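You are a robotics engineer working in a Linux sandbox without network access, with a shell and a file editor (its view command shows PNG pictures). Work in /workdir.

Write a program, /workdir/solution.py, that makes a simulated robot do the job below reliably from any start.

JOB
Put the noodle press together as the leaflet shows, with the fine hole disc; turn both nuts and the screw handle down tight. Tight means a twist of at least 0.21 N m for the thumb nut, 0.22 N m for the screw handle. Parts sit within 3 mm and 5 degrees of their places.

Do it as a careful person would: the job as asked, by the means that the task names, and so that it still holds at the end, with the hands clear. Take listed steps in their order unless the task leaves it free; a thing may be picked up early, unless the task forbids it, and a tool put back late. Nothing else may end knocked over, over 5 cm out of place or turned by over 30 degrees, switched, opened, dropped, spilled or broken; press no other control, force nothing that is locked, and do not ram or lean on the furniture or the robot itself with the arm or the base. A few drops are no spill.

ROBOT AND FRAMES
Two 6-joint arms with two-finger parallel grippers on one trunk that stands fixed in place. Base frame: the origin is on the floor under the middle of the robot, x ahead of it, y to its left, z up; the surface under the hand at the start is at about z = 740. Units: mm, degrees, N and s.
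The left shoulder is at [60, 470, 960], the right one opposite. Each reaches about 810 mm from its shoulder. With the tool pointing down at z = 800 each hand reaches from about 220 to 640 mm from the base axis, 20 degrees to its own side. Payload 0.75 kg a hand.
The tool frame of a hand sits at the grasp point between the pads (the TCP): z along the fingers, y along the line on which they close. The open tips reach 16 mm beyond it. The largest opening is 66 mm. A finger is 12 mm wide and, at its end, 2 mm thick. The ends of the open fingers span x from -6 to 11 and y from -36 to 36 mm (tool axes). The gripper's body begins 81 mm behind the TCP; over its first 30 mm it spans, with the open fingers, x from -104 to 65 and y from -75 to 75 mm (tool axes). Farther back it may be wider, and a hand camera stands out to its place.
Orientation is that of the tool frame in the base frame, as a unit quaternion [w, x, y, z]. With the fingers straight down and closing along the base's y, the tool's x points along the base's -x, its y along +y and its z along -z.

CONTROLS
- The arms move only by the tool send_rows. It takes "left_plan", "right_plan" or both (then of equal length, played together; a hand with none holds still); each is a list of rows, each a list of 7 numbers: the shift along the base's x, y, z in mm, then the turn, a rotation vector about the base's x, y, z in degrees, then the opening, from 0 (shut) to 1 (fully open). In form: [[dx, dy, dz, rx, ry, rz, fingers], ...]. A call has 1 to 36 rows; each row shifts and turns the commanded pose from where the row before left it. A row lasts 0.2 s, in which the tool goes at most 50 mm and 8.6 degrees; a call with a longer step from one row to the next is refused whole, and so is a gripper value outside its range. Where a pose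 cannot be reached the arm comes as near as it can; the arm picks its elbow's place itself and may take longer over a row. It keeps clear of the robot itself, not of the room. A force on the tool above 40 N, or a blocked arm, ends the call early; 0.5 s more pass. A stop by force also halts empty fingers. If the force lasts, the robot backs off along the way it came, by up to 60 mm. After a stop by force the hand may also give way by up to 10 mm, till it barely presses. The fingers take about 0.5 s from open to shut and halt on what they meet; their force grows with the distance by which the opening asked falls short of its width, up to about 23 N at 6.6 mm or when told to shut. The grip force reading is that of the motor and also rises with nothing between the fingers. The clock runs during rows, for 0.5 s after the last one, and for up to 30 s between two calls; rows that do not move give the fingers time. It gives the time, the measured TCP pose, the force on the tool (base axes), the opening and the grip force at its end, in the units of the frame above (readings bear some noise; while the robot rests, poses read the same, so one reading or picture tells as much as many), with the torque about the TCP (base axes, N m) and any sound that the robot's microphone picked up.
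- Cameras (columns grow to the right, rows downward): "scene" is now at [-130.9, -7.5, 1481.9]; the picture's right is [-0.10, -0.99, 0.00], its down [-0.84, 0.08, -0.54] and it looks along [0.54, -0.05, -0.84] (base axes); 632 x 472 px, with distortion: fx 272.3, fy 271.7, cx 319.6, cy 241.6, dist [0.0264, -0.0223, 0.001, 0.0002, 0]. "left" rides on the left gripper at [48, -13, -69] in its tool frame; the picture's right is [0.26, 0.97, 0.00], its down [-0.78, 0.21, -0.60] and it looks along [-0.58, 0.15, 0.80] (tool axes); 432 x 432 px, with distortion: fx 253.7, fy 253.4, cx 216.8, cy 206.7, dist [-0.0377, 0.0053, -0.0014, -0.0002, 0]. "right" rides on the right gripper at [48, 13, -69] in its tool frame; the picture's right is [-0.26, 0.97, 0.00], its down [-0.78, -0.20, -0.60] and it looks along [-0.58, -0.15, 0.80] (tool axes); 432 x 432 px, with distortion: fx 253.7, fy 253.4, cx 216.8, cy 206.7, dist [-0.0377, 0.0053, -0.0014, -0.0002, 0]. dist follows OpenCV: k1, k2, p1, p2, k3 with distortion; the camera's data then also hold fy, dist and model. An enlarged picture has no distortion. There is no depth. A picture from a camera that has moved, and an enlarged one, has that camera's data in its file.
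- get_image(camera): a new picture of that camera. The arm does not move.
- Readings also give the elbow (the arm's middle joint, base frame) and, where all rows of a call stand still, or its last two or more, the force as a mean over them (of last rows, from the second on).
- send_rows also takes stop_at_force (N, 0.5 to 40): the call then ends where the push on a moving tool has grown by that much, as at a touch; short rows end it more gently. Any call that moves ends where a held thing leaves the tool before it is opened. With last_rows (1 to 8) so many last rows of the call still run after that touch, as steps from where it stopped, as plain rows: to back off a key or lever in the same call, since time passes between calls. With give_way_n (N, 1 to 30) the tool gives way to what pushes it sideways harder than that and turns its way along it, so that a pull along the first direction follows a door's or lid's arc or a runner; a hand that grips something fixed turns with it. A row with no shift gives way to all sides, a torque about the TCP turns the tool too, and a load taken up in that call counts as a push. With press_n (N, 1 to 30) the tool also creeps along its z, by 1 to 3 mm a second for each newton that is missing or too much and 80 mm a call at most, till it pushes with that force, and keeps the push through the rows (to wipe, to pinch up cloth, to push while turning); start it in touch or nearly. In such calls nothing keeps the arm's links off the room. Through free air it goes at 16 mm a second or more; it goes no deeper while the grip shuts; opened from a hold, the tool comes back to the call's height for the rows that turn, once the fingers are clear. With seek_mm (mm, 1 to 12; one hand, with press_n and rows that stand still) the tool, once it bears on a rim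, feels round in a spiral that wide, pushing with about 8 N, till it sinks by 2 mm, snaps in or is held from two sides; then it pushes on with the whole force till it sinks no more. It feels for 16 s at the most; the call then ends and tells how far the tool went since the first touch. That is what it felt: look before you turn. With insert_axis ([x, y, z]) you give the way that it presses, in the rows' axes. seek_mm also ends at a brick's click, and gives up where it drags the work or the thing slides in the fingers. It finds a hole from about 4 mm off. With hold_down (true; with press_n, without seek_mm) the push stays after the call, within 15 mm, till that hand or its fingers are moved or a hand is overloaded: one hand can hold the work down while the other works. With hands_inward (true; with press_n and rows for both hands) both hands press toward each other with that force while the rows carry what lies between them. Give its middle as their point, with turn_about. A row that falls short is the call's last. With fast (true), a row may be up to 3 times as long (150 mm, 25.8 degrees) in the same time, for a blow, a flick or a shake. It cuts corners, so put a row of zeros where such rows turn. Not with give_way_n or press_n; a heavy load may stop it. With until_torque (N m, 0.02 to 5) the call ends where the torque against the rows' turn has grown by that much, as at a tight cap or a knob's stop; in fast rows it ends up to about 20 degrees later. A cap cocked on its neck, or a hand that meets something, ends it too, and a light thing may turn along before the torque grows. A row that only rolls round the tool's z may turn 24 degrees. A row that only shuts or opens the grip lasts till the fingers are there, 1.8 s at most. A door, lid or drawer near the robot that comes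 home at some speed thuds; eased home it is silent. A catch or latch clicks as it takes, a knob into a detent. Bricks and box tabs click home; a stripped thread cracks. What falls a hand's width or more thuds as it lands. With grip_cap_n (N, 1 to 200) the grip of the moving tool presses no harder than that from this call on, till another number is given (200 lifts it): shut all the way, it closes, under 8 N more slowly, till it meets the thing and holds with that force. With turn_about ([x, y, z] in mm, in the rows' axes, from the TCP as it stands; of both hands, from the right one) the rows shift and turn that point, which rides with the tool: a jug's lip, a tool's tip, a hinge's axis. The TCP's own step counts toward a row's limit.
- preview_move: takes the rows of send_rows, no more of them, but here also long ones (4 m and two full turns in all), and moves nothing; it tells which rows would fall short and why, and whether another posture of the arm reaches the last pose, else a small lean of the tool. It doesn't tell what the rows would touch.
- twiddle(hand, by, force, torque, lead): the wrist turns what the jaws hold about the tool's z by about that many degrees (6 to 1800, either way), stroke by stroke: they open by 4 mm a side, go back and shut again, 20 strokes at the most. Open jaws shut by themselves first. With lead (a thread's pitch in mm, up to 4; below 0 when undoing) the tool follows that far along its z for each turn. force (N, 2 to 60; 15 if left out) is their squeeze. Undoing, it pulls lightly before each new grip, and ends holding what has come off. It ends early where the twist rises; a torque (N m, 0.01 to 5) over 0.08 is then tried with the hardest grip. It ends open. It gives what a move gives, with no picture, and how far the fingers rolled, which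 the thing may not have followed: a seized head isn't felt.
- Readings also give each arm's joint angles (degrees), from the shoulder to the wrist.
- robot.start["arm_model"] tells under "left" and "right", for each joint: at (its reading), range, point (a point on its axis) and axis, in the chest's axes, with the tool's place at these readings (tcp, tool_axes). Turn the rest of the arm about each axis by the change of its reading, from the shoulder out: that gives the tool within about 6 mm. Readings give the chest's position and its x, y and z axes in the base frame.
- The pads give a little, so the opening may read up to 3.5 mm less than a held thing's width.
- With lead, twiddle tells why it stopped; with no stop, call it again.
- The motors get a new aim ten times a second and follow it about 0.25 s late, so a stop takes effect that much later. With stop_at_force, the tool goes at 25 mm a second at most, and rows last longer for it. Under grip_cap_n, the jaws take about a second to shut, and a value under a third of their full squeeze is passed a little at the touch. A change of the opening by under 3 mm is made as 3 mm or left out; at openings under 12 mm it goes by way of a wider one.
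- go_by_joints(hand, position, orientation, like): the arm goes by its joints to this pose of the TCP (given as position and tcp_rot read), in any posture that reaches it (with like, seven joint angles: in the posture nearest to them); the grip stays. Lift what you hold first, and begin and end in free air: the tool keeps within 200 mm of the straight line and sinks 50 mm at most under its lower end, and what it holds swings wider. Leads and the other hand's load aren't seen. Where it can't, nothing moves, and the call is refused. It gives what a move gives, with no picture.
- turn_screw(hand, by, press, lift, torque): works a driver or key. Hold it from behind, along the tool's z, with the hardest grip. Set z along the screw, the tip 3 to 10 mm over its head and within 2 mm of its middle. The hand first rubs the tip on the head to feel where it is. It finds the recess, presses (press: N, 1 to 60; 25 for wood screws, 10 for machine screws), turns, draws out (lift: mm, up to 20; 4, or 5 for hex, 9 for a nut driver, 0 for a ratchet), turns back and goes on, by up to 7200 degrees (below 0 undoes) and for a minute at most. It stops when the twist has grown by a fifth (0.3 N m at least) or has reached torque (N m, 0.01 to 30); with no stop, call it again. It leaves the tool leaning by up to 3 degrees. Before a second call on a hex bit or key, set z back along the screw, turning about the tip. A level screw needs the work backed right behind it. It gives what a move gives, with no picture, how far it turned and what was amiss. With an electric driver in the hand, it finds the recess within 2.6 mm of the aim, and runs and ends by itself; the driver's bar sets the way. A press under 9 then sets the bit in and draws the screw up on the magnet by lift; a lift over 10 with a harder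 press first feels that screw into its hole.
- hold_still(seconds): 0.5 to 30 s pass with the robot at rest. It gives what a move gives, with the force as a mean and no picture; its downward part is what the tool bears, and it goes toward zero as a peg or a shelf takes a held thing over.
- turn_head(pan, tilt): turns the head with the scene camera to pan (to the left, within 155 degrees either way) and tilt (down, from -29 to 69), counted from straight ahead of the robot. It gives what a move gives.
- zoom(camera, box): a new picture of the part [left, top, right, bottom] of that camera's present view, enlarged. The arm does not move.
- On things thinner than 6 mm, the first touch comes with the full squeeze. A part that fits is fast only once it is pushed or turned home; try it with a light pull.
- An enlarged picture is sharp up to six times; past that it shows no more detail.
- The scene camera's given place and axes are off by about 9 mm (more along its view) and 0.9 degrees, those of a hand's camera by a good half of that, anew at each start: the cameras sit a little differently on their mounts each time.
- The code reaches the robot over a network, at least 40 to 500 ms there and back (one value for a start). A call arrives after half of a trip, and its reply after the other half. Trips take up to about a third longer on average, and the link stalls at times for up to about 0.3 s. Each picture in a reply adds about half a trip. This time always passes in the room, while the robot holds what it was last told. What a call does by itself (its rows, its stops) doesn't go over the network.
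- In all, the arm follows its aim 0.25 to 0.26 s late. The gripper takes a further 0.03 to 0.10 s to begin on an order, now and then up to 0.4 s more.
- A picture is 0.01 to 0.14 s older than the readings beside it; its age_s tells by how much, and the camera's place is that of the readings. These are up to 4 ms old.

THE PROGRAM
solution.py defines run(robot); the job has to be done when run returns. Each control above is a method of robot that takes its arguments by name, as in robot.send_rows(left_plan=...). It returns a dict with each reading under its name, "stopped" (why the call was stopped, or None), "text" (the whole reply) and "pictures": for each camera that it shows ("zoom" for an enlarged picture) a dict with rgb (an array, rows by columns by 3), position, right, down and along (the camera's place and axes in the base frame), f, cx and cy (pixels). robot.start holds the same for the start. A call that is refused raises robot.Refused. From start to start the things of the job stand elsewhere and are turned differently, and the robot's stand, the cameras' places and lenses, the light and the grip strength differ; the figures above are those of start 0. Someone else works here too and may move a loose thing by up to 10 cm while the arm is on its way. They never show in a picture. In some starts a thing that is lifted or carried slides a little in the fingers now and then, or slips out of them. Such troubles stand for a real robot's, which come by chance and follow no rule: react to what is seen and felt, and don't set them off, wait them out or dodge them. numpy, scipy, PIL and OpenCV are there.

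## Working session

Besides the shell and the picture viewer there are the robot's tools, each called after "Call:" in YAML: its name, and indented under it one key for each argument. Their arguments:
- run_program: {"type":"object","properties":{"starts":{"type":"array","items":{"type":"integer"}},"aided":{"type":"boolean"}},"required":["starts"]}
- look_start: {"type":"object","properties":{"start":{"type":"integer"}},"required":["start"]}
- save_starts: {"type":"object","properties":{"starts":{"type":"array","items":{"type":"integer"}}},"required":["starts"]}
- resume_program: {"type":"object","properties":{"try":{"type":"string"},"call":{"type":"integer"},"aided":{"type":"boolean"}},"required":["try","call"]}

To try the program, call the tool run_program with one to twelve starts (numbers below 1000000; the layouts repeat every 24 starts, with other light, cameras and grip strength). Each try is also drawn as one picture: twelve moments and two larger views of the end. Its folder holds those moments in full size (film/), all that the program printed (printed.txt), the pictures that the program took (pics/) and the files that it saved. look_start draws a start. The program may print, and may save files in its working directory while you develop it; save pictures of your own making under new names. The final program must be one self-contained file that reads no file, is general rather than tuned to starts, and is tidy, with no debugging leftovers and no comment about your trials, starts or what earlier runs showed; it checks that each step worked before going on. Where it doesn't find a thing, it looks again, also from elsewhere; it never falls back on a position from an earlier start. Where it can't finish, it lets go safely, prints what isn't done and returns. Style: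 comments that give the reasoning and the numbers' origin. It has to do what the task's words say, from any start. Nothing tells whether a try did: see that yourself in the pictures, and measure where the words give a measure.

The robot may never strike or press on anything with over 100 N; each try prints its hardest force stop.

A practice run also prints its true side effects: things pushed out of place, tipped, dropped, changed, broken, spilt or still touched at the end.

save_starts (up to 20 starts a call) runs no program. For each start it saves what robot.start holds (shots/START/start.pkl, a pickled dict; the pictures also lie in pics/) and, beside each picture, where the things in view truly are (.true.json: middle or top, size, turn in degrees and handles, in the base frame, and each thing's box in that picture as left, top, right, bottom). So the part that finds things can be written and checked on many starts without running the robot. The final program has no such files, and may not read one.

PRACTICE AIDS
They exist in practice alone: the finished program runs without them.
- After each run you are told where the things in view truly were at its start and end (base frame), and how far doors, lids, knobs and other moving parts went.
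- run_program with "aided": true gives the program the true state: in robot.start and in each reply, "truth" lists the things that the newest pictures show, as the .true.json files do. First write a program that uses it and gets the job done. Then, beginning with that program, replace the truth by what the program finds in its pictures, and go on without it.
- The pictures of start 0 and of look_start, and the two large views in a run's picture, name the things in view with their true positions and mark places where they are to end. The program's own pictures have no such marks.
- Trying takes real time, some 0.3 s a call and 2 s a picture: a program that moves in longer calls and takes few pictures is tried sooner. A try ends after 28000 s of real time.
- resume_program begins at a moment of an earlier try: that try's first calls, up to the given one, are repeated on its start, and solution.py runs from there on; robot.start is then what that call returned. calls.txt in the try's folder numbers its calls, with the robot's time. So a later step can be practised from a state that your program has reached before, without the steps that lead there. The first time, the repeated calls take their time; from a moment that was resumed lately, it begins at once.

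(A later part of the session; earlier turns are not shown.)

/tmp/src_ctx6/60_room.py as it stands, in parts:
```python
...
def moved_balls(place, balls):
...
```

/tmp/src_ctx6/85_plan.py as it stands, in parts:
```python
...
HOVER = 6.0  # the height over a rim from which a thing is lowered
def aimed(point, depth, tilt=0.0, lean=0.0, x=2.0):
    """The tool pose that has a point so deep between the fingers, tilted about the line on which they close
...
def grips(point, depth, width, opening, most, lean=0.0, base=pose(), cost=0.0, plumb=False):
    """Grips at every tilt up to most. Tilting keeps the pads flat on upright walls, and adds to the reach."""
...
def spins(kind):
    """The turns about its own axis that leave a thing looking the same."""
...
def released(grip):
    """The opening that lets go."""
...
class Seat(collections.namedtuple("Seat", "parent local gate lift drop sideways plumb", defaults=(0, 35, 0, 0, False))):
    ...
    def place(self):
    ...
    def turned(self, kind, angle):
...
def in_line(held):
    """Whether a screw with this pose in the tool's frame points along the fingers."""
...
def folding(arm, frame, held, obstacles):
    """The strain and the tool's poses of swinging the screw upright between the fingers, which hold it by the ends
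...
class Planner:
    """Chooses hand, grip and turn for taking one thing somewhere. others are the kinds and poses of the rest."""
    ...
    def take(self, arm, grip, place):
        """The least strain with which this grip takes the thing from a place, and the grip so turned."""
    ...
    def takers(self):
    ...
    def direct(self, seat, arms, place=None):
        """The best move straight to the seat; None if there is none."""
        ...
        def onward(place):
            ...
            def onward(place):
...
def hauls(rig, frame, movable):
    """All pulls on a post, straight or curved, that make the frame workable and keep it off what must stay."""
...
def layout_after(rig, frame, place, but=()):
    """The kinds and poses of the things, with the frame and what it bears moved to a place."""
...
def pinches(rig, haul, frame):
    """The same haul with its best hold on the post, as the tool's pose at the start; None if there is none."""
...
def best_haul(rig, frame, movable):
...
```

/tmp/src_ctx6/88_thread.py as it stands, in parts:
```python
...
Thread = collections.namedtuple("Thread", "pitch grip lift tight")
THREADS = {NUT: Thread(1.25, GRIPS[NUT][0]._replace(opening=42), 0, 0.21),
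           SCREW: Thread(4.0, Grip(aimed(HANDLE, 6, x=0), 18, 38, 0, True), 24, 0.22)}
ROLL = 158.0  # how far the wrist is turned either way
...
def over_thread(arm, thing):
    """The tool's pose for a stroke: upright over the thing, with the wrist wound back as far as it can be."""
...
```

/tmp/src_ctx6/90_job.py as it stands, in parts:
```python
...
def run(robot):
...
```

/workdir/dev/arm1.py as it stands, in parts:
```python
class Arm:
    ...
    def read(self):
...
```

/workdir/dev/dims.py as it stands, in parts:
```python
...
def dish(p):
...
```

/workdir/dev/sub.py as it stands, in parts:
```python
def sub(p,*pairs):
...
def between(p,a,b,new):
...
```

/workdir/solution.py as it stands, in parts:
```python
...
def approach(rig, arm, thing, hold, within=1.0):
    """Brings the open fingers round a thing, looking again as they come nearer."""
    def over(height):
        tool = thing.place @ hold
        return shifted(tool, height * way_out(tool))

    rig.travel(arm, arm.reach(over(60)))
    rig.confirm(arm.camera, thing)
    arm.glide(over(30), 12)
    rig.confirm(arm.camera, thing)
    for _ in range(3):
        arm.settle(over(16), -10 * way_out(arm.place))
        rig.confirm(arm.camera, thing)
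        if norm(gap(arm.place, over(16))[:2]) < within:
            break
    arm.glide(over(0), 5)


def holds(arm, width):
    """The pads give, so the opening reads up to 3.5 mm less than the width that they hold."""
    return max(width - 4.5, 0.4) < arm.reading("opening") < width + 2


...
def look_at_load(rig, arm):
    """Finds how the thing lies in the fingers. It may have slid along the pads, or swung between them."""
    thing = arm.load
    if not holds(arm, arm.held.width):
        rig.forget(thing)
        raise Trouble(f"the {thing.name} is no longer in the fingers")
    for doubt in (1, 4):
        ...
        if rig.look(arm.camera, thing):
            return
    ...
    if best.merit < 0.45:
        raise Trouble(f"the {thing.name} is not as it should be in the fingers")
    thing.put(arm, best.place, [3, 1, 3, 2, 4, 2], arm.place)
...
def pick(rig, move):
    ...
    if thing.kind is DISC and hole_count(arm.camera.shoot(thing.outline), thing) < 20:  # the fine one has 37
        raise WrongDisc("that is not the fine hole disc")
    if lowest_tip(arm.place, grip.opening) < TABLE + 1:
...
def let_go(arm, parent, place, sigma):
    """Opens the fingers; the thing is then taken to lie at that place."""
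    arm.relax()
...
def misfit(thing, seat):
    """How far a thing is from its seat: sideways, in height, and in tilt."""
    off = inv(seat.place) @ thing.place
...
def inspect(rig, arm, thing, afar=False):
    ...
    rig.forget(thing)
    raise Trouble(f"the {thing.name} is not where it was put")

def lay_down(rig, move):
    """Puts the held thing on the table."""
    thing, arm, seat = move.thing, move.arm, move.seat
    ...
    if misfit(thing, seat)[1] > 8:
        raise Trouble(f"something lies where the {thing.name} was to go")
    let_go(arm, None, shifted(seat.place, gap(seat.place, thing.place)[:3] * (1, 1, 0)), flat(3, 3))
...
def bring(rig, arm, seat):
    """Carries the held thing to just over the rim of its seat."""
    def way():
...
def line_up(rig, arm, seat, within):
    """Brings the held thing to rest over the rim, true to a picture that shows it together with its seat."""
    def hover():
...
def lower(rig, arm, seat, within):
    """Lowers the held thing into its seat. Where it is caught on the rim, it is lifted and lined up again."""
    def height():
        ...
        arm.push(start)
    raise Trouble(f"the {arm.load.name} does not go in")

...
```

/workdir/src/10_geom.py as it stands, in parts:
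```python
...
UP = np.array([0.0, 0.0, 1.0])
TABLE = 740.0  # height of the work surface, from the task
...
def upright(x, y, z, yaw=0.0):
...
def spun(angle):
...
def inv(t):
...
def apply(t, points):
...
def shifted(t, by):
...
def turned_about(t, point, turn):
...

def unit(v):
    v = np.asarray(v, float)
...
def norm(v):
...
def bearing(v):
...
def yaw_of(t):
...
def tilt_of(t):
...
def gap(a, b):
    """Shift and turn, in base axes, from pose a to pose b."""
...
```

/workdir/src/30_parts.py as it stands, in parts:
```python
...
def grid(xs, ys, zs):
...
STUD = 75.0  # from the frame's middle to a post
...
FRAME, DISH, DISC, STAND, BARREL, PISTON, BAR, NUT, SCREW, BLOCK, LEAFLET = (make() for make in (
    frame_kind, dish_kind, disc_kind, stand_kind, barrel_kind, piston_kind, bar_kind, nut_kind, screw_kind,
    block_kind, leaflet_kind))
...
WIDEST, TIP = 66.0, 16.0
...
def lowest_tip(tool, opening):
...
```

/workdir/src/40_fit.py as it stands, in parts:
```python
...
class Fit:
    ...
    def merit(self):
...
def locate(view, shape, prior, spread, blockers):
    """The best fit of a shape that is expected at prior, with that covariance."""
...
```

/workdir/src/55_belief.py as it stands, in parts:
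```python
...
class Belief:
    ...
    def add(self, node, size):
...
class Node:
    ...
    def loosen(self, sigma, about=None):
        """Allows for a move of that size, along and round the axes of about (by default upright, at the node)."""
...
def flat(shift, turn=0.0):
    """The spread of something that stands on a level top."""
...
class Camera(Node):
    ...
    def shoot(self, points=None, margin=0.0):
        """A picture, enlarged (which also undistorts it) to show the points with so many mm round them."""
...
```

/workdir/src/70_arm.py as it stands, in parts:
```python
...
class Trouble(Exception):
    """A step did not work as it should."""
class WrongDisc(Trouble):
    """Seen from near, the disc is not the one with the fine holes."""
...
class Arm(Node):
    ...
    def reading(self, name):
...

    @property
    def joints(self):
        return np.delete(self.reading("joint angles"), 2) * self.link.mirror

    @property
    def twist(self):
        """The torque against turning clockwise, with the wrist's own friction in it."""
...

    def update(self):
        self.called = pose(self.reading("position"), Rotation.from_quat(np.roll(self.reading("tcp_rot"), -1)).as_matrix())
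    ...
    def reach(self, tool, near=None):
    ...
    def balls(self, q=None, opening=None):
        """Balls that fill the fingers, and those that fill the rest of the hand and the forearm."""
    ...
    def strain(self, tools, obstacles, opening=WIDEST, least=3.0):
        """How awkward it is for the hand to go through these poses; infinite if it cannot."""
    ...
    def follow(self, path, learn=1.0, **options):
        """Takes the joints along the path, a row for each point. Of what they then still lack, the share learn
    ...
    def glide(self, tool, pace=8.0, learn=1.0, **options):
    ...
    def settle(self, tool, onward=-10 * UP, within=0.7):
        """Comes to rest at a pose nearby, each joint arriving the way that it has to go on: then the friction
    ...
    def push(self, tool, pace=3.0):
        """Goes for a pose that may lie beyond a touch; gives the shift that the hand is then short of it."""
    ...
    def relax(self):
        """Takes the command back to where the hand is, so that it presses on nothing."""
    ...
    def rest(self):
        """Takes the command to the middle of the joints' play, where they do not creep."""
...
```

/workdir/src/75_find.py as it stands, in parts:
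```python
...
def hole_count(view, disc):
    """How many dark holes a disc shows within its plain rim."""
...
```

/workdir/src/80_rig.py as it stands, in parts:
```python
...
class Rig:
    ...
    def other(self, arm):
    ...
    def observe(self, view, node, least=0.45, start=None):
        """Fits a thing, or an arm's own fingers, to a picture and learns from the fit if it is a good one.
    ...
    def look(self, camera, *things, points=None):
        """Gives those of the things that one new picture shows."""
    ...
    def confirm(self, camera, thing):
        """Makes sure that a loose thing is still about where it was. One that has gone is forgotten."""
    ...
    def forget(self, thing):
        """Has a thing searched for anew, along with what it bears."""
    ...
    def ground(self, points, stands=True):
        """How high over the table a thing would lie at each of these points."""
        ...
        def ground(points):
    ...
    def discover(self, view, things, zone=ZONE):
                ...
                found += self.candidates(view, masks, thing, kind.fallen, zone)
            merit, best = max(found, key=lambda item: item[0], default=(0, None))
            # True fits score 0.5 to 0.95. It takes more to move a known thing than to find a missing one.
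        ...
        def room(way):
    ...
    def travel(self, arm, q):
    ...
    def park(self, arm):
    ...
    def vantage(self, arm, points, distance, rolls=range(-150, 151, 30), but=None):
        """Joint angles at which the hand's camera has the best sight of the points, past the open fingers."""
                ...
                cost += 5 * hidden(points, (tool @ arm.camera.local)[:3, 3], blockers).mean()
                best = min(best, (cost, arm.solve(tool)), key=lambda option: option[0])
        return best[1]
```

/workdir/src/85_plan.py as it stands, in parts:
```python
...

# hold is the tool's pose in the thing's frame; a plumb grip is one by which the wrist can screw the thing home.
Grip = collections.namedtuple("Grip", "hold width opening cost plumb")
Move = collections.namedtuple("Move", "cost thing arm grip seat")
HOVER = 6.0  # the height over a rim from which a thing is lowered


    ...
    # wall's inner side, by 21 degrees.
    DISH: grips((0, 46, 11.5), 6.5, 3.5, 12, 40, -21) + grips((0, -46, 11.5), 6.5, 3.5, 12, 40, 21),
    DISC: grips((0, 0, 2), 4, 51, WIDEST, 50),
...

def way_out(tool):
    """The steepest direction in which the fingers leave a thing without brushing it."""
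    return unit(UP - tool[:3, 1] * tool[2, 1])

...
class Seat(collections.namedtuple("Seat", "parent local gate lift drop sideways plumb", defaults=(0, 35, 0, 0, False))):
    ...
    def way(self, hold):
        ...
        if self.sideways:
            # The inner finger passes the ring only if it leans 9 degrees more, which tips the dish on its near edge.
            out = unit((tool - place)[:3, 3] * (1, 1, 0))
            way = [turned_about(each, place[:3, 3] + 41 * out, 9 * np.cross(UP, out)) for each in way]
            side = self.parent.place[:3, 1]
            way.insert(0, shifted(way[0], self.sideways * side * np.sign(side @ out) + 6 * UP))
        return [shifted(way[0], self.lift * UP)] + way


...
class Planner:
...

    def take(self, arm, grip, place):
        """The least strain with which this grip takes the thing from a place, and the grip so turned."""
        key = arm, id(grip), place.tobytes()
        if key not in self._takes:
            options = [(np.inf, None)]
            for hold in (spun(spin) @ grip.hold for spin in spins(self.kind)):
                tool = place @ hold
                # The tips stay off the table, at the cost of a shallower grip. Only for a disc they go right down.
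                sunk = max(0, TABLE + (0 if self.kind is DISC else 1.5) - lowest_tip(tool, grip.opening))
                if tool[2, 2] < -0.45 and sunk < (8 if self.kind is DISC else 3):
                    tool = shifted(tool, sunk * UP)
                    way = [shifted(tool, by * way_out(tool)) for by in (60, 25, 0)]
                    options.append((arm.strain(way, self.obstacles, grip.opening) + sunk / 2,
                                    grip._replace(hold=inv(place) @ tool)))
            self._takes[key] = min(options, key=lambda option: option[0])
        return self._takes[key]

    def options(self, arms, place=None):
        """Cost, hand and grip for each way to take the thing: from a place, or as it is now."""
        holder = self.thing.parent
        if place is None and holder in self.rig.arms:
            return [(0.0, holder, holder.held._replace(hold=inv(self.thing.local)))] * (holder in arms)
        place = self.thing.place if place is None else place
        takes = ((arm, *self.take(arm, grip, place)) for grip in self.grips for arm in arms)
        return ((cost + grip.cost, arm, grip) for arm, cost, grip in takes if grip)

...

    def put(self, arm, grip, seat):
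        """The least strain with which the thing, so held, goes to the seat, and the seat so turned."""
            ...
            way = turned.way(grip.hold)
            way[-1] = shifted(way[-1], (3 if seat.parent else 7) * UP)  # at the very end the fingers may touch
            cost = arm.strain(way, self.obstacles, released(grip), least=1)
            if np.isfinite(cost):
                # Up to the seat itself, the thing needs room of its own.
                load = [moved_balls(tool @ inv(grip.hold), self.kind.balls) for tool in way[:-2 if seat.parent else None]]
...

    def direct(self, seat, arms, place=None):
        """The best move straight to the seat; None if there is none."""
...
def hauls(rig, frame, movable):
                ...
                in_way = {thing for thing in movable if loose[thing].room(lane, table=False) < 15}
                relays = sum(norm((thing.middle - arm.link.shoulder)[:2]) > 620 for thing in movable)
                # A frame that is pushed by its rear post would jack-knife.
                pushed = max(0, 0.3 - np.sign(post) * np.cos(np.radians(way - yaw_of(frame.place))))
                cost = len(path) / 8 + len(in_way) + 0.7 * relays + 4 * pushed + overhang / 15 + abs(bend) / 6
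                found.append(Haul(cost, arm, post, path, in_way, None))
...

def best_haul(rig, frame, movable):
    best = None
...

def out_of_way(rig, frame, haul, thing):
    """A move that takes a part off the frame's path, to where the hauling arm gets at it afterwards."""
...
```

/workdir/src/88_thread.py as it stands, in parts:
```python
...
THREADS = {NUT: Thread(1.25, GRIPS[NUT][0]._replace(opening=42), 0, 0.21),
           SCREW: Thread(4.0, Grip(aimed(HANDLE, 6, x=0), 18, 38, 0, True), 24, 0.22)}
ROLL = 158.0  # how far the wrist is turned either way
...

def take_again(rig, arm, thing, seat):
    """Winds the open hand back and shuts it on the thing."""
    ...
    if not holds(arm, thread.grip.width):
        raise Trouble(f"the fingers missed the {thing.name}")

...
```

```bash
cd /workdir; cat > /tmp/e2.py <<'EOF'
exec(open('dev/sub.py').read())
P='src/85_plan.py'
sub(P,
'''# hold is the tool's pose in the thing's frame; a plumb grip is one by which the wrist can screw the thing home.
Grip = collections.namedtuple("Grip", "hold width opening cost plumb")''',
'''# hold is the tool's pose in the thing's frame. A plumb grip is one by which the wrist can screw the thing home;
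# a backward one is left along the fingers, as there is no room above it.
Grip = collections.namedtuple("Grip", "hold width opening cost plumb backward", defaults=[False])''',
'''    DISH: grips((0, 46, 11.5), 6.5, 3.5, 12, 40, -21) + grips((0, -46, 11.5), 6.5, 3.5, 12, 40, 21),''',
'''    DISH: grips((0, 46, 11.5), 6.5, 3.5, 12, 50, -21) + grips((0, -46, 11.5), 6.5, 3.5, 12, 50, 21),''',
'''def way_out(tool):
    """The steepest direction in which the fingers leave a thing without brushing it."""
    return unit(UP - tool[:3, 1] * tool[2, 1])''',
'''def way_out(tool, backward=False):
    """The steepest direction in which the fingers leave a thing without brushing it, or else straight back."""
    return -tool[:3, 2] if backward else unit(UP - tool[:3, 1] * tool[2, 1])''',
'''            # The inner finger passes the ring only if it leans 9 degrees more, which tips the dish on its near edge.
            out = unit((tool - place)[:3, 3] * (1, 1, 0))
            way = [turned_about(each, place[:3, 3] + 41 * out, 9 * np.cross(UP, out)) for each in way]
            side = self.parent.place[:3, 1]
            way.insert(0, shifted(way[0], self.sideways * side * np.sign(side @ out) + 6 * UP))
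''','''            side = self.parent.place[:3, 1]
            side = self.sideways * side * np.sign(side @ (tool - place)[:3, 3]) + 6 * UP
            way = [shifted(way[0], side), shifted(way[0], side / 3)] + way
''')
between(P,'    def take(self, arm, grip, place):','    def options(','''    def take(self, arm, grip, place):
        """The least strain with which this grip takes the thing from a place, and the grip so turned."""
        key = arm, id(grip), place.tobytes()
        if key not in self._takes:
            base = self.rig.ground(apply(place, [self.kind.shape.middle]), stands=False)[0]
            # The tips stay off the ground, at the cost of a shallower grip. Only for a disc they go right down.
            floor, shallow = (TABLE + base, 8) if self.kind is DISC else (TABLE + base + 1.5, 3)
            options = [(np.inf, None)]
            for backward in (False, True):
                for spin in spins(self.kind):
                    tool = place @ spun(spin) @ grip.hold
                    sunk = max(0, floor - lowest_tip(tool, grip.opening))
                    if tool[2, 2] < -0.45 and sunk < shallow:
                        tool = shifted(tool, sunk * UP)
                        way = [shifted(tool, by * way_out(tool, backward)) for by in (60, 25, 4 if base else 0)]
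                        cost = arm.strain(way, self.obstacles, grip.opening, least=1 if base else 3)
                        # Fingers that close on a slope roll a lying thing away.
                        options.append((cost + sunk / 2 + 5 * abs(tool[2, 1]),
                                        grip._replace(hold=inv(place) @ tool, backward=backward)))
                self._takes[key] = min(options, key=lambda option: option[0])
                if self._takes[key][1]:
                    break
        return self._takes[key]

''')
sub(P,
'''            way[-1] = shifted(way[-1], (3 if seat.parent else 7) * UP)  # at the very end the fingers may touch
            cost = arm.strain(way, self.obstacles, released(grip), least=1)
''','''            way[-1] = shifted(way[-1], (3 if seat.parent else 7) * UP)  # at the very end the fingers may touch
            back = [shifted(way[-1], by * way_out(way[-1], True)) for by in (20, 45) if seat.sideways]
            cost = arm.strain(way + back, self.obstacles, released(grip), least=1)
''',
'''                relays = sum(norm((thing.middle - arm.link.shoulder)[:2]) > 620 for thing in movable)
''','',
'''len(in_way) + 0.7 * relays + 4 * pushed''','''len(in_way) + 4 * pushed''')
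between(P,'def best_haul(','def out_of_way','''def best_haul(rig, frame, movable, onward):
    """The best haul, given what the rest of the job costs after it; None if there is none."""
    options, found = [], hauls(rig, frame, movable)
    for arm in rig.arms:
        # What has been tried after the first that the arm can pinch differs from that only a little.
        pinched = (pinches(rig, haul, frame) for haul in [haul for haul in found if haul.arm is arm][:40])
        for haul in sorted(itertools.islice(filter(None, pinched), 5), key=lambda haul: haul.cost):
            more = onward(haul)
            options.append(haul._replace(cost=haul.cost + more))
            if more < 10:
                break
    best = min(options, key=lambda haul: haul.cost, default=None)
    for thing in movable if best else ():
        # What the frame would shut in has to go first as well.
        if not Planner(rig, thing, layout_after(rig, frame, best.path[-1], [thing, *best.in_way])).takers():
            best.in_way.add(thing)
    return best


''')
EOF
python /tmp/e2.py
cat > src/87_handle.py <<'EOF'
# ---------------------------------------------------------------- taking and putting

def approach(rig, arm, thing, grip):
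    """Brings the open fingers round a thing, looking again as they come nearer."""
    def over(height):
        tool = thing.place @ grip.hold
        return shifted(tool, height * way_out(tool, grip.backward))

    rig.travel(arm, arm.reach(over(60)))
    rig.confirm(arm.camera, thing)
    arm.glide(over(30), 12)
    rig.confirm(arm.camera, thing)
    for _ in range(3):
        arm.settle(over(16), -10 * way_out(arm.place, grip.backward))
        rig.confirm(arm.camera, thing)
        if norm(gap(arm.place, over(16))[:2]) < 1:
            break
    arm.glide(over(0), 5)


def holds(arm, width):
    """The pads give, so the opening reads up to 3.5 mm less than the width that they hold."""
    return max(width - 4.5, 0.4) < arm.reading("opening") < width + 2


def look_at_load(rig, arm):
    """Finds how the thing lies in the fingers. It may have slid along the pads, or swung between them."""
    thing = arm.load
    if not holds(arm, arm.held.width):
        rig.forget(thing)
        raise Trouble(f"the {thing.name} is no longer in the fingers")
    for doubt in (1, 4):
        thing.loosen([doubt, 0.2, doubt, doubt, 2 * doubt, doubt / 2], arm.place)
        if rig.look(arm.camera, thing):
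            return
    view, pads = arm.camera.shoot(), apply(arm.place, (2, 0, 9))
    doubt, blockers = np.diag(np.square([4, 4, 4, 5, 5, 5])), rig.blockers(view, thing)
    starts = [turned_about(thing.place, pads, angle * arm.place[:3, 1]) for angle in range(-90, 91, 10)]
    fits = [locate(view, thing.shape, start, doubt, blockers) for start in starts]
    # A pose in which little of the thing shows fits too easily.
    best = max(fits, key=lambda fit: fit.merit * (fit.count > 0.4 * max(other.count for other in fits)))
    if best.merit < 0.5:
        raise Trouble(f"the {thing.name} is not as it should be in the fingers")
    thing.put(arm, best.place, [3, 1, 3, 2, 4, 2], arm.place)
    rig.observe(view, thing, start=best.place)


def as_planned(arm, hold):
    """Whether the held thing lies within 4 mm and 8 degrees of this hold."""
    return norm(gap(arm.load.place @ hold, arm.place) * (1, 1, 1, 0.5, 0.5, 0.5)) < 4


def pick(rig, arm, thing, grip):
    if arm.load is thing:
        return
    rig.park(rig.other(arm))
    arm.grip(grip.opening)
    approach(rig, arm, thing, grip)
    # The fine disc has 37 holes, of which the fingers and the glare may hide half; the other has one star.
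    if thing.kind is DISC and hole_count(arm.camera.shoot(thing.outline), thing) < 13:
        raise WrongDisc("that is not the fine hole disc")
    if lowest_tip(arm.place, grip.opening) < TABLE + 1:
        arm.push(shifted(arm.place, -2.5 * UP))
    arm.grip(0)
    if not holds(arm, grip.width):
        raise Trouble(f"the fingers missed the {thing.name}")
    # Closing draws the thing to the middle between the fingers.
    thing.put(arm, thing.place, [1, 1.5, 1, 2, 2, 1], arm.place)
    arm.load, arm.held, thing.raised, thing.refuted = thing, grip, 0.0, []
    arm.relax()
    arm.glide(shifted(arm.place, (HOVER if grip.backward else 25) * UP), 6)
    look_at_load(rig, arm)


def let_go(arm, parent, place, sigma):
    """Opens the fingers; the thing is then taken to lie at that place."""
    arm.relax()
    arm.load.put(parent, place, sigma)
    arm.load = None
    arm.grip(released(arm.held))


def misfit(thing, seat):
    """How far a thing is from its seat: sideways, in height, and in tilt."""
    off = inv(seat.place) @ thing.place
    return norm(off[:2, 3]), off[2, 3], tilt_of(off)


def seated(thing, seat):
    aside, height, tilt = misfit(thing, seat)
    return thing.parent is seat.parent and aside < 3 and abs(height) < 3 and tilt < 4


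def inspect(rig, arm, thing, doubt, views=1):
    """Finds how a thing sits on the frame, in so many pictures from farther off and from different sides."""
    frame, seen = thing.root, 0
    rig.park(rig.other(arm))
    for rolls in ((-30, 0, 30), (-150, -120, 120, 150), (-90, -60, 60, 90)):
        q = rig.vantage(arm, thing.outline, 230, rolls, but=thing)
        if q is not None and seen < views:
            rig.travel(arm, q)
            arm.grip(WIDEST)
            rig.confirm(arm.camera, frame)
            thing.loosen(np.multiply(doubt, not seen))
            seen += thing in rig.look(arm.camera, frame, thing, points=thing.outline)
    if not seen:
        rig.forget(thing)
        raise Trouble(f"the {thing.name} is not where it was put")


def lay_down(rig, arm, seat):
    """Puts the held thing on the table."""
    thing = arm.load
    rig.travel(arm, arm.reach(seat.way(inv(thing.local))[0]))
    look_at_load(rig, arm)
    _, hover, down = seat.way(inv(thing.local))
    arm.glide(hover, 8)
    for depth in (4, 9):
        if arm.push(shifted(down, -depth * UP))[2] < -2.5:
            break
    if misfit(thing, seat)[1] > 8:
        raise Trouble(f"something lies where the {thing.name} was to go")
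    let_go(arm, None, shifted(seat.place, gap(seat.place, thing.place)[:3] * (1, 1, 0)), flat(3, 3))
    arm.glide(shifted(arm.place, 30 * way_out(arm.place)), 8)
    rig.confirm(arm.camera, thing)


def set_down(rig, arm):
    """Lowers what the hand holds, however that hangs, on the freest spot within reach, till it touches."""
    thing, obstacles = arm.load, rig.obstacles(arm)
    spots = grid(np.arange(rig.near + 90, 600, 35), np.arange(-560, 561, 35), [TABLE + 10])
    for spot in sorted(spots, key=lambda spot: -obstacles.room(np.array([[*spot, 0]]), table=False, enough=130)):
        for roll in (0, 90, -90):
            tool = upright(*spot, bearing(spot - arm.link.shoulder) + roll) @ aimed((0, 0, 0), 0)
            height = min(apply(tool @ thing.local, thing.kind.balls[:, :3])[:, 2].min(), lowest_tip(tool, WIDEST))
            way = [shifted(tool, (TABLE + by - height) * UP) for by in (70, *range(20, -21, -5))]
            if np.isfinite(arm.strain([way[0], way[4]], obstacles)):
                rig.travel(arm, arm.reach(way[0]))
                for tool in way[1:]:
                    if arm.push(tool, 5)[2] < -5:
                        break
                let_go(arm, None, thing.place, flat(10, 10))
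                arm.glide(way[0], 8)
                rig.forget(thing)
                return
    raise Trouble(f"there is no room to put the {thing.name} down")


def bring(rig, arm, seat):
    """Carries the held thing to just over the rim of its seat."""
    def way():
        return seat.way(inv(arm.load.local))

    hold = inv(arm.load.local)
    rig.travel(arm, arm.reach(way()[0]))
    look_at_load(rig, arm)
    if not as_planned(arm, hold) and not Planner(rig, arm.load).fits(arm, inv(arm.load.local), seat):
        raise Trouble(f"the {arm.load.name} has slid in the fingers")
    for k in range(1, len(way()) - 1):
        rig.confirm(arm.camera, seat.parent.root)
        arm.glide(way()[k], 10)
    rig.confirm(arm.camera, seat.parent.root)


def line_up(rig, arm, seat, within):
    """Brings the held thing to rest over the rim, true to a picture that shows it together with its seat."""
    def hover():
        return seat.way(inv(thing.local))[-2]

    thing = arm.load
    # What counts is the part of it that meets the rim: for the bar, that is its two ends.
    rim = [(-STUD, 0, 0), (STUD, 0, 0)] if thing.kind is BAR else [(0, 0, 0)]
    for _ in range(5):
        arm.settle(hover(), within=min(within, 0.7))
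        thing.loosen([0.3, 0.1, 0.3, 0.2, 0.5, 0.2], arm.place)
        points = np.r_[thing.outline, thing.outline - (HOVER + 12) * UP, [seat.place[:3, 3]]]
        if thing not in rig.look(arm.camera, seat.parent, thing, points=points):
            look_at_load(rig, arm)
        off = apply(thing.place, rim) - apply(hover() @ thing.local, rim)
        if np.linalg.norm(off[:, :2], axis=1).max() < within:
            break


def lower(rig, arm, seat, within):
    """Lowers the held thing into its seat. Where it is caught on the rim, it is lifted and lined up again."""
    def height():
        return (arm.place - seat.way(inv(arm.load.local))[-1])[2, 3]

    for _ in range(4):
        line_up(rig, arm, seat, within)
        start, depth = arm.place, height()
        # The joints are soft, about 0.6 N a millimetre, so a few millimetres beyond a touch press but lightly.
        for down in [down for down in (HOVER + 7, HOVER + 12) if down < depth] + [depth + (0 if seat.drop else 2)]:
            short = arm.push(shifted(start, -down * UP))
            if short[2] < -9:
                break
        if height() < 4.5:
            return
        arm.push(start)
    raise Trouble(f"the {arm.load.name} does not go in")


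def insert(rig, arm, seat, within):
    """Lowers the held thing, which is over the rim of its seat, lets go and sees how it sits."""
    thing = arm.load
    lower(rig, arm, seat, within)
    if seat.plumb:
        # A nut or the screw stays on the start of its thread, with the fingers round it.
        let_go(arm, seat.parent, thing.place, [1.5, 1.5, 2, 3, 3, 0.5])
    elif seat.sideways:
        let_go(arm, seat.parent, seat.place, flat(2, 0.5))
        arm.glide(shifted(arm.place, 45 * way_out(arm.place, True)), 5)
    else:
        let_go(arm, seat.parent, seat.place, [1.5, 1.5, 2, 3, 3, 0.5])
        arm.glide(shifted(arm.place, 25 * way_out(arm.place)), 6)
        rig.confirm(arm.camera, thing.root)
        if not (rig.look(arm.camera, thing) and seated(thing, seat)):
            inspect(rig, arm, thing, [2, 2, 3, 4, 4, 1])


def centre(rig, arm, dish, seat, within, allowed):
    """Nothing guides the dish to the middle of the base, and it may shift as the fingers open. So it is measured
    from two sides, and taken again till it lies within allowed, which grows with each try."""
    for allowed in (*np.linspace(allowed, 2.4, 4), np.inf):
        inspect(rig, arm, dish, flat(2.5), views=2)
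        options = list(Planner(rig, dish).options(rig.arms)) if allowed < misfit(dish, seat)[0] < 20 else []
        if not options:
            return
        _, arm, grip = min(options, key=lambda option: option[0])
        pick(rig, arm, dish, grip)
        insert(rig, arm, seat.turned(DISH, yaw_of(dish.place) - yaw_of(seat.place)), within)


EOF
sed -n '/^def drag/,$p' /tmp/src_ctx6/87_handle.py >> src/87_handle.py
cat > /tmp/e3.py <<'EOF'
exec(open('dev/sub.py').read())
between('src/85_plan.py','    def put(self, arm, grip, seat):','    def direct(','''    def strain(self, arm, grip, seat):
        """The strain of taking the thing, so held, down to the seat just as that is turned."""
        way = seat.way(grip.hold)
        way[-1] = shifted(way[-1], (3 if seat.parent else 7) * UP)  # at the very end the fingers may touch
        back = [shifted(way[-1], by * way_out(way[-1], True)) for by in (20, 45) if seat.sideways]
        cost = arm.strain(way + back, self.obstacles, released(grip), least=1)
        if np.isfinite(cost):
            # Up to the seat itself, the thing needs room of its own.
            load = [moved_balls(tool @ inv(grip.hold), self.kind.balls) for tool in way[:-2 if seat.parent else None]]
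            if self.obstacles.room(np.vstack(load), table=False) > (4 if seat.parent else 18):
                return cost
        return np.inf

    def put(self, arm, grip, seat):
        """The least strain with which the thing, so held, goes to the seat, and the seat so turned."""
        if seat.plumb and not grip.plumb:
            return np.inf, None
        if seat.plumb and self.kind is SCREW and not in_line(inv(grip.hold)):
            cost = folding(arm, seat.parent, inv(grip.hold), self.obstacles)[0]
            return cost, seat if np.isfinite(cost) else None
        angles = spins(self.kind) if seat.parent and self.kind is not SCREW else range(0, 360, 20)
        seats = [seat.turned(self.kind, angle) for angle in angles]
        return min([(np.inf, None), *((self.strain(arm, grip, seat), seat) for seat in seats)], key=cheapest)

''')
sub('src/85_plan.py',
'''HOVER = 6.0  # the height over a rim from which a thing is lowered
''','''HOVER = 6.0  # the height over a rim from which a thing is lowered
''',
'key=lambda option: option[0]','key=cheapest',
'''    def options(self, arms, place=None):
        """Cost, hand and grip for each way to take the thing: from a place, or as it is now."""
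        holder = self.thing.parent
        if place is None and holder in self.rig.arms:
            return [(0.0, holder, holder.held._replace(hold=inv(self.thing.local)))] * (holder in arms)
''','''    def options(self, arms, place=None):
        """Cost, hand and grip for each way to take the thing: from a place, or as it is now."""
        holder = self.thing.parent
        if place is None and holder in self.rig.arms:
            return [(0.0, holder, holder.hold)] * (holder in arms)
''')
sub('src/80_rig.py','key=lambda option: option[0]','key=cheapest','key=lambda item: item[0], default','key=cheapest, default')
sub('src/87_handle.py','key=lambda option: option[0]','key=cheapest',
'not Planner(rig, arm.load).fits(arm, inv(arm.load.local), seat)','np.isinf(Planner(rig, arm.load).strain(arm, arm.hold, seat))')
sub('src/70_arm.py','''    def update(self):''','''    @property
    def hold(self):
        """Its grip, as the load was last seen to lie in it."""
        return self.held._replace(hold=inv(self.load.local))

    def update(self):''')
sub('src/10_geom.py','''def unit(v):''','''def first(option):
    """Options are tuples that begin with their cost or merit."""
    return option[0]


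def unit(v):''')
import subprocess; subprocess.run("sed -i 's/key=cheapest/key=rating/; s/^def first(option)/def rating(option)/' src/*.py",shell=True)
# ---- threads
T='src/88_thread.py'
sub(T,'SCREW: Thread(4.0,','SCREW: Thread(1.75,')
between(T,'def take_again(',None,'''def look_at_thread(rig, arm, thing, seat):
    thing.loosen([0.4, 0.4, 1, 0.5, 0.5, 5])
    return thing in rig.look(arm.camera, seat.parent, thing, points=np.r_[thing.outline, [seat.place[:3, 3]]])


def take_again(rig, arm, thing, seat):
    """Winds the open hand back and shuts it on the thing."""
    thread = THREADS[thing.kind]
    if norm(gap(arm.place, over_thread(arm, thing))[:2]) > 12:
        rig.travel(arm, arm.reach(shifted(over_thread(arm, thing), 45 * UP)))
        rig.confirm(arm.camera, seat.parent)
    else:
        if thread.lift:
            arm.glide(shifted(arm.place, thread.lift * UP), 10)
        arm.roll(arm.reach(over_thread(arm, thing))[5], fast=True)
    arm.grip(thread.grip.opening)
    seen = look_at_thread(rig, arm, thing, seat)
    # The joints sag and creep, so the hand is set right for each stroke.
    tool = over_thread(arm, thing)
    if gap(tool, arm.place)[2] > 12:
        if norm(gap(arm.place, tool)[:2]) > 2:
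            arm.settle(shifted(tool, 22 * UP), within=1.0)
        arm.glide(tool, 6)
    if norm(gap(arm.place, tool) * (1, 1, 0.4, 0.5, 0.5, 0.1)) > (3 if thread.lift else 1.5):
        arm.settle(tool, within=1.0)
    arm.rest()
    arm.grip(0)
    if not holds(arm, thread.grip.width):
        if not seen:
            rig.forget(thing)
        raise Trouble(f"the fingers missed the {thing.name} on its thread")


def tighten(arm, idle):
    """Turns on by small steps, and gives the greatest twist beyond the idle one. At about 0.35 N m the pads slip
    and begin to creep off sideways, so it ends at 0.31, or as soon as the twist falls."""
    most = 0.0
    for _ in range(16):
        arm.follow([arm.goal + (0, 0, 0, 0, 0, turn) for turn in (1.5, 3)], learn=0)
        most = max(most, arm.twist - idle)
        if most > 0.31 or arm.twist - idle < most - 0.1:
            break
    arm.relax()
    return most


def screw_home(rig, arm, thing, seat):
    """Turns a thing that stands on its thread down, stroke by stroke, till it is tight."""
    thread, idle, twists = THREADS[thing.kind], [0.06], []
    rig.park(rig.other(arm))
    # A nut takes about 7 strokes, the screw 12. The twist is read to some 0.03 N m, hence the margin.
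    for _ in range(24):
        take_again(rig, arm, thing, seat)
        # A stop takes a quarter of a second, so the last turns are made slowly.
        start = arm.q[5]
        near = misfit(thing, seat)[1] < thread.pitch * (ROLL - start) / 360 + 1.8
        if arm.roll(ROLL, learn=0, fast=not near, until_torque=0.1 if near else 0.2):
            twists.append(tighten(arm, np.median(idle)))
        else:
            idle.append(arm.twist)
        turn = arm.q[5] - start
        thing.local = shifted(thing.local @ spun(-turn), -thread.pitch * turn / 360 * UP)
        arm.grip(thread.grip.opening)
        if max(twists, default=0) > thread.tight + 0.07 or len(twists) == 4:
            break
    arm.glide(shifted(arm.place, 30 * UP), 8)
    look_at_thread(rig, arm, thing, seat)
    if not seated(thing, seat):
        raise Trouble(f"the {thing.name} does not go down its thread")
    if max(twists, default=0) < thread.tight:
        raise Trouble(f"the {thing.name} is not tight")
''')
EOF
python /tmp/e3.py; grep -n "key=" src/*.py | grep -v lambda
```

```text
src/80_rig.py:152:            merit, best = max(found, key=rating, default=(0, None))
src/80_rig.py:203:            for first, last in sorted(itertools.product(range(lowest, 7), range(7)), key=sum):
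src/80_rig.py:218:        arm.glide(shifted(tool, max(ways, key=room)), 6)
src/80_rig.py:246:                best = min(best, (cost, arm.solve(tool)), key=rating)
src/85_plan.py:109:    return min(options, key=rating)
src/85_plan.py:141:                self._takes[key] = min(options, key=rating)
src/85_plan.py:180:        return min([(np.inf, None), *((self.strain(arm, grip, seat), seat) for seat in seats)], key=rating)
src/85_plan.py:213:        for spot in sorted(spots, key=promise)[:90]:
src/85_plan.py:243:    for other in sorted((other for other in movable if distance(other) < 220), key=distance):
src/87_handle.py:229:        _, arm, grip = min(options, key=rating)
```

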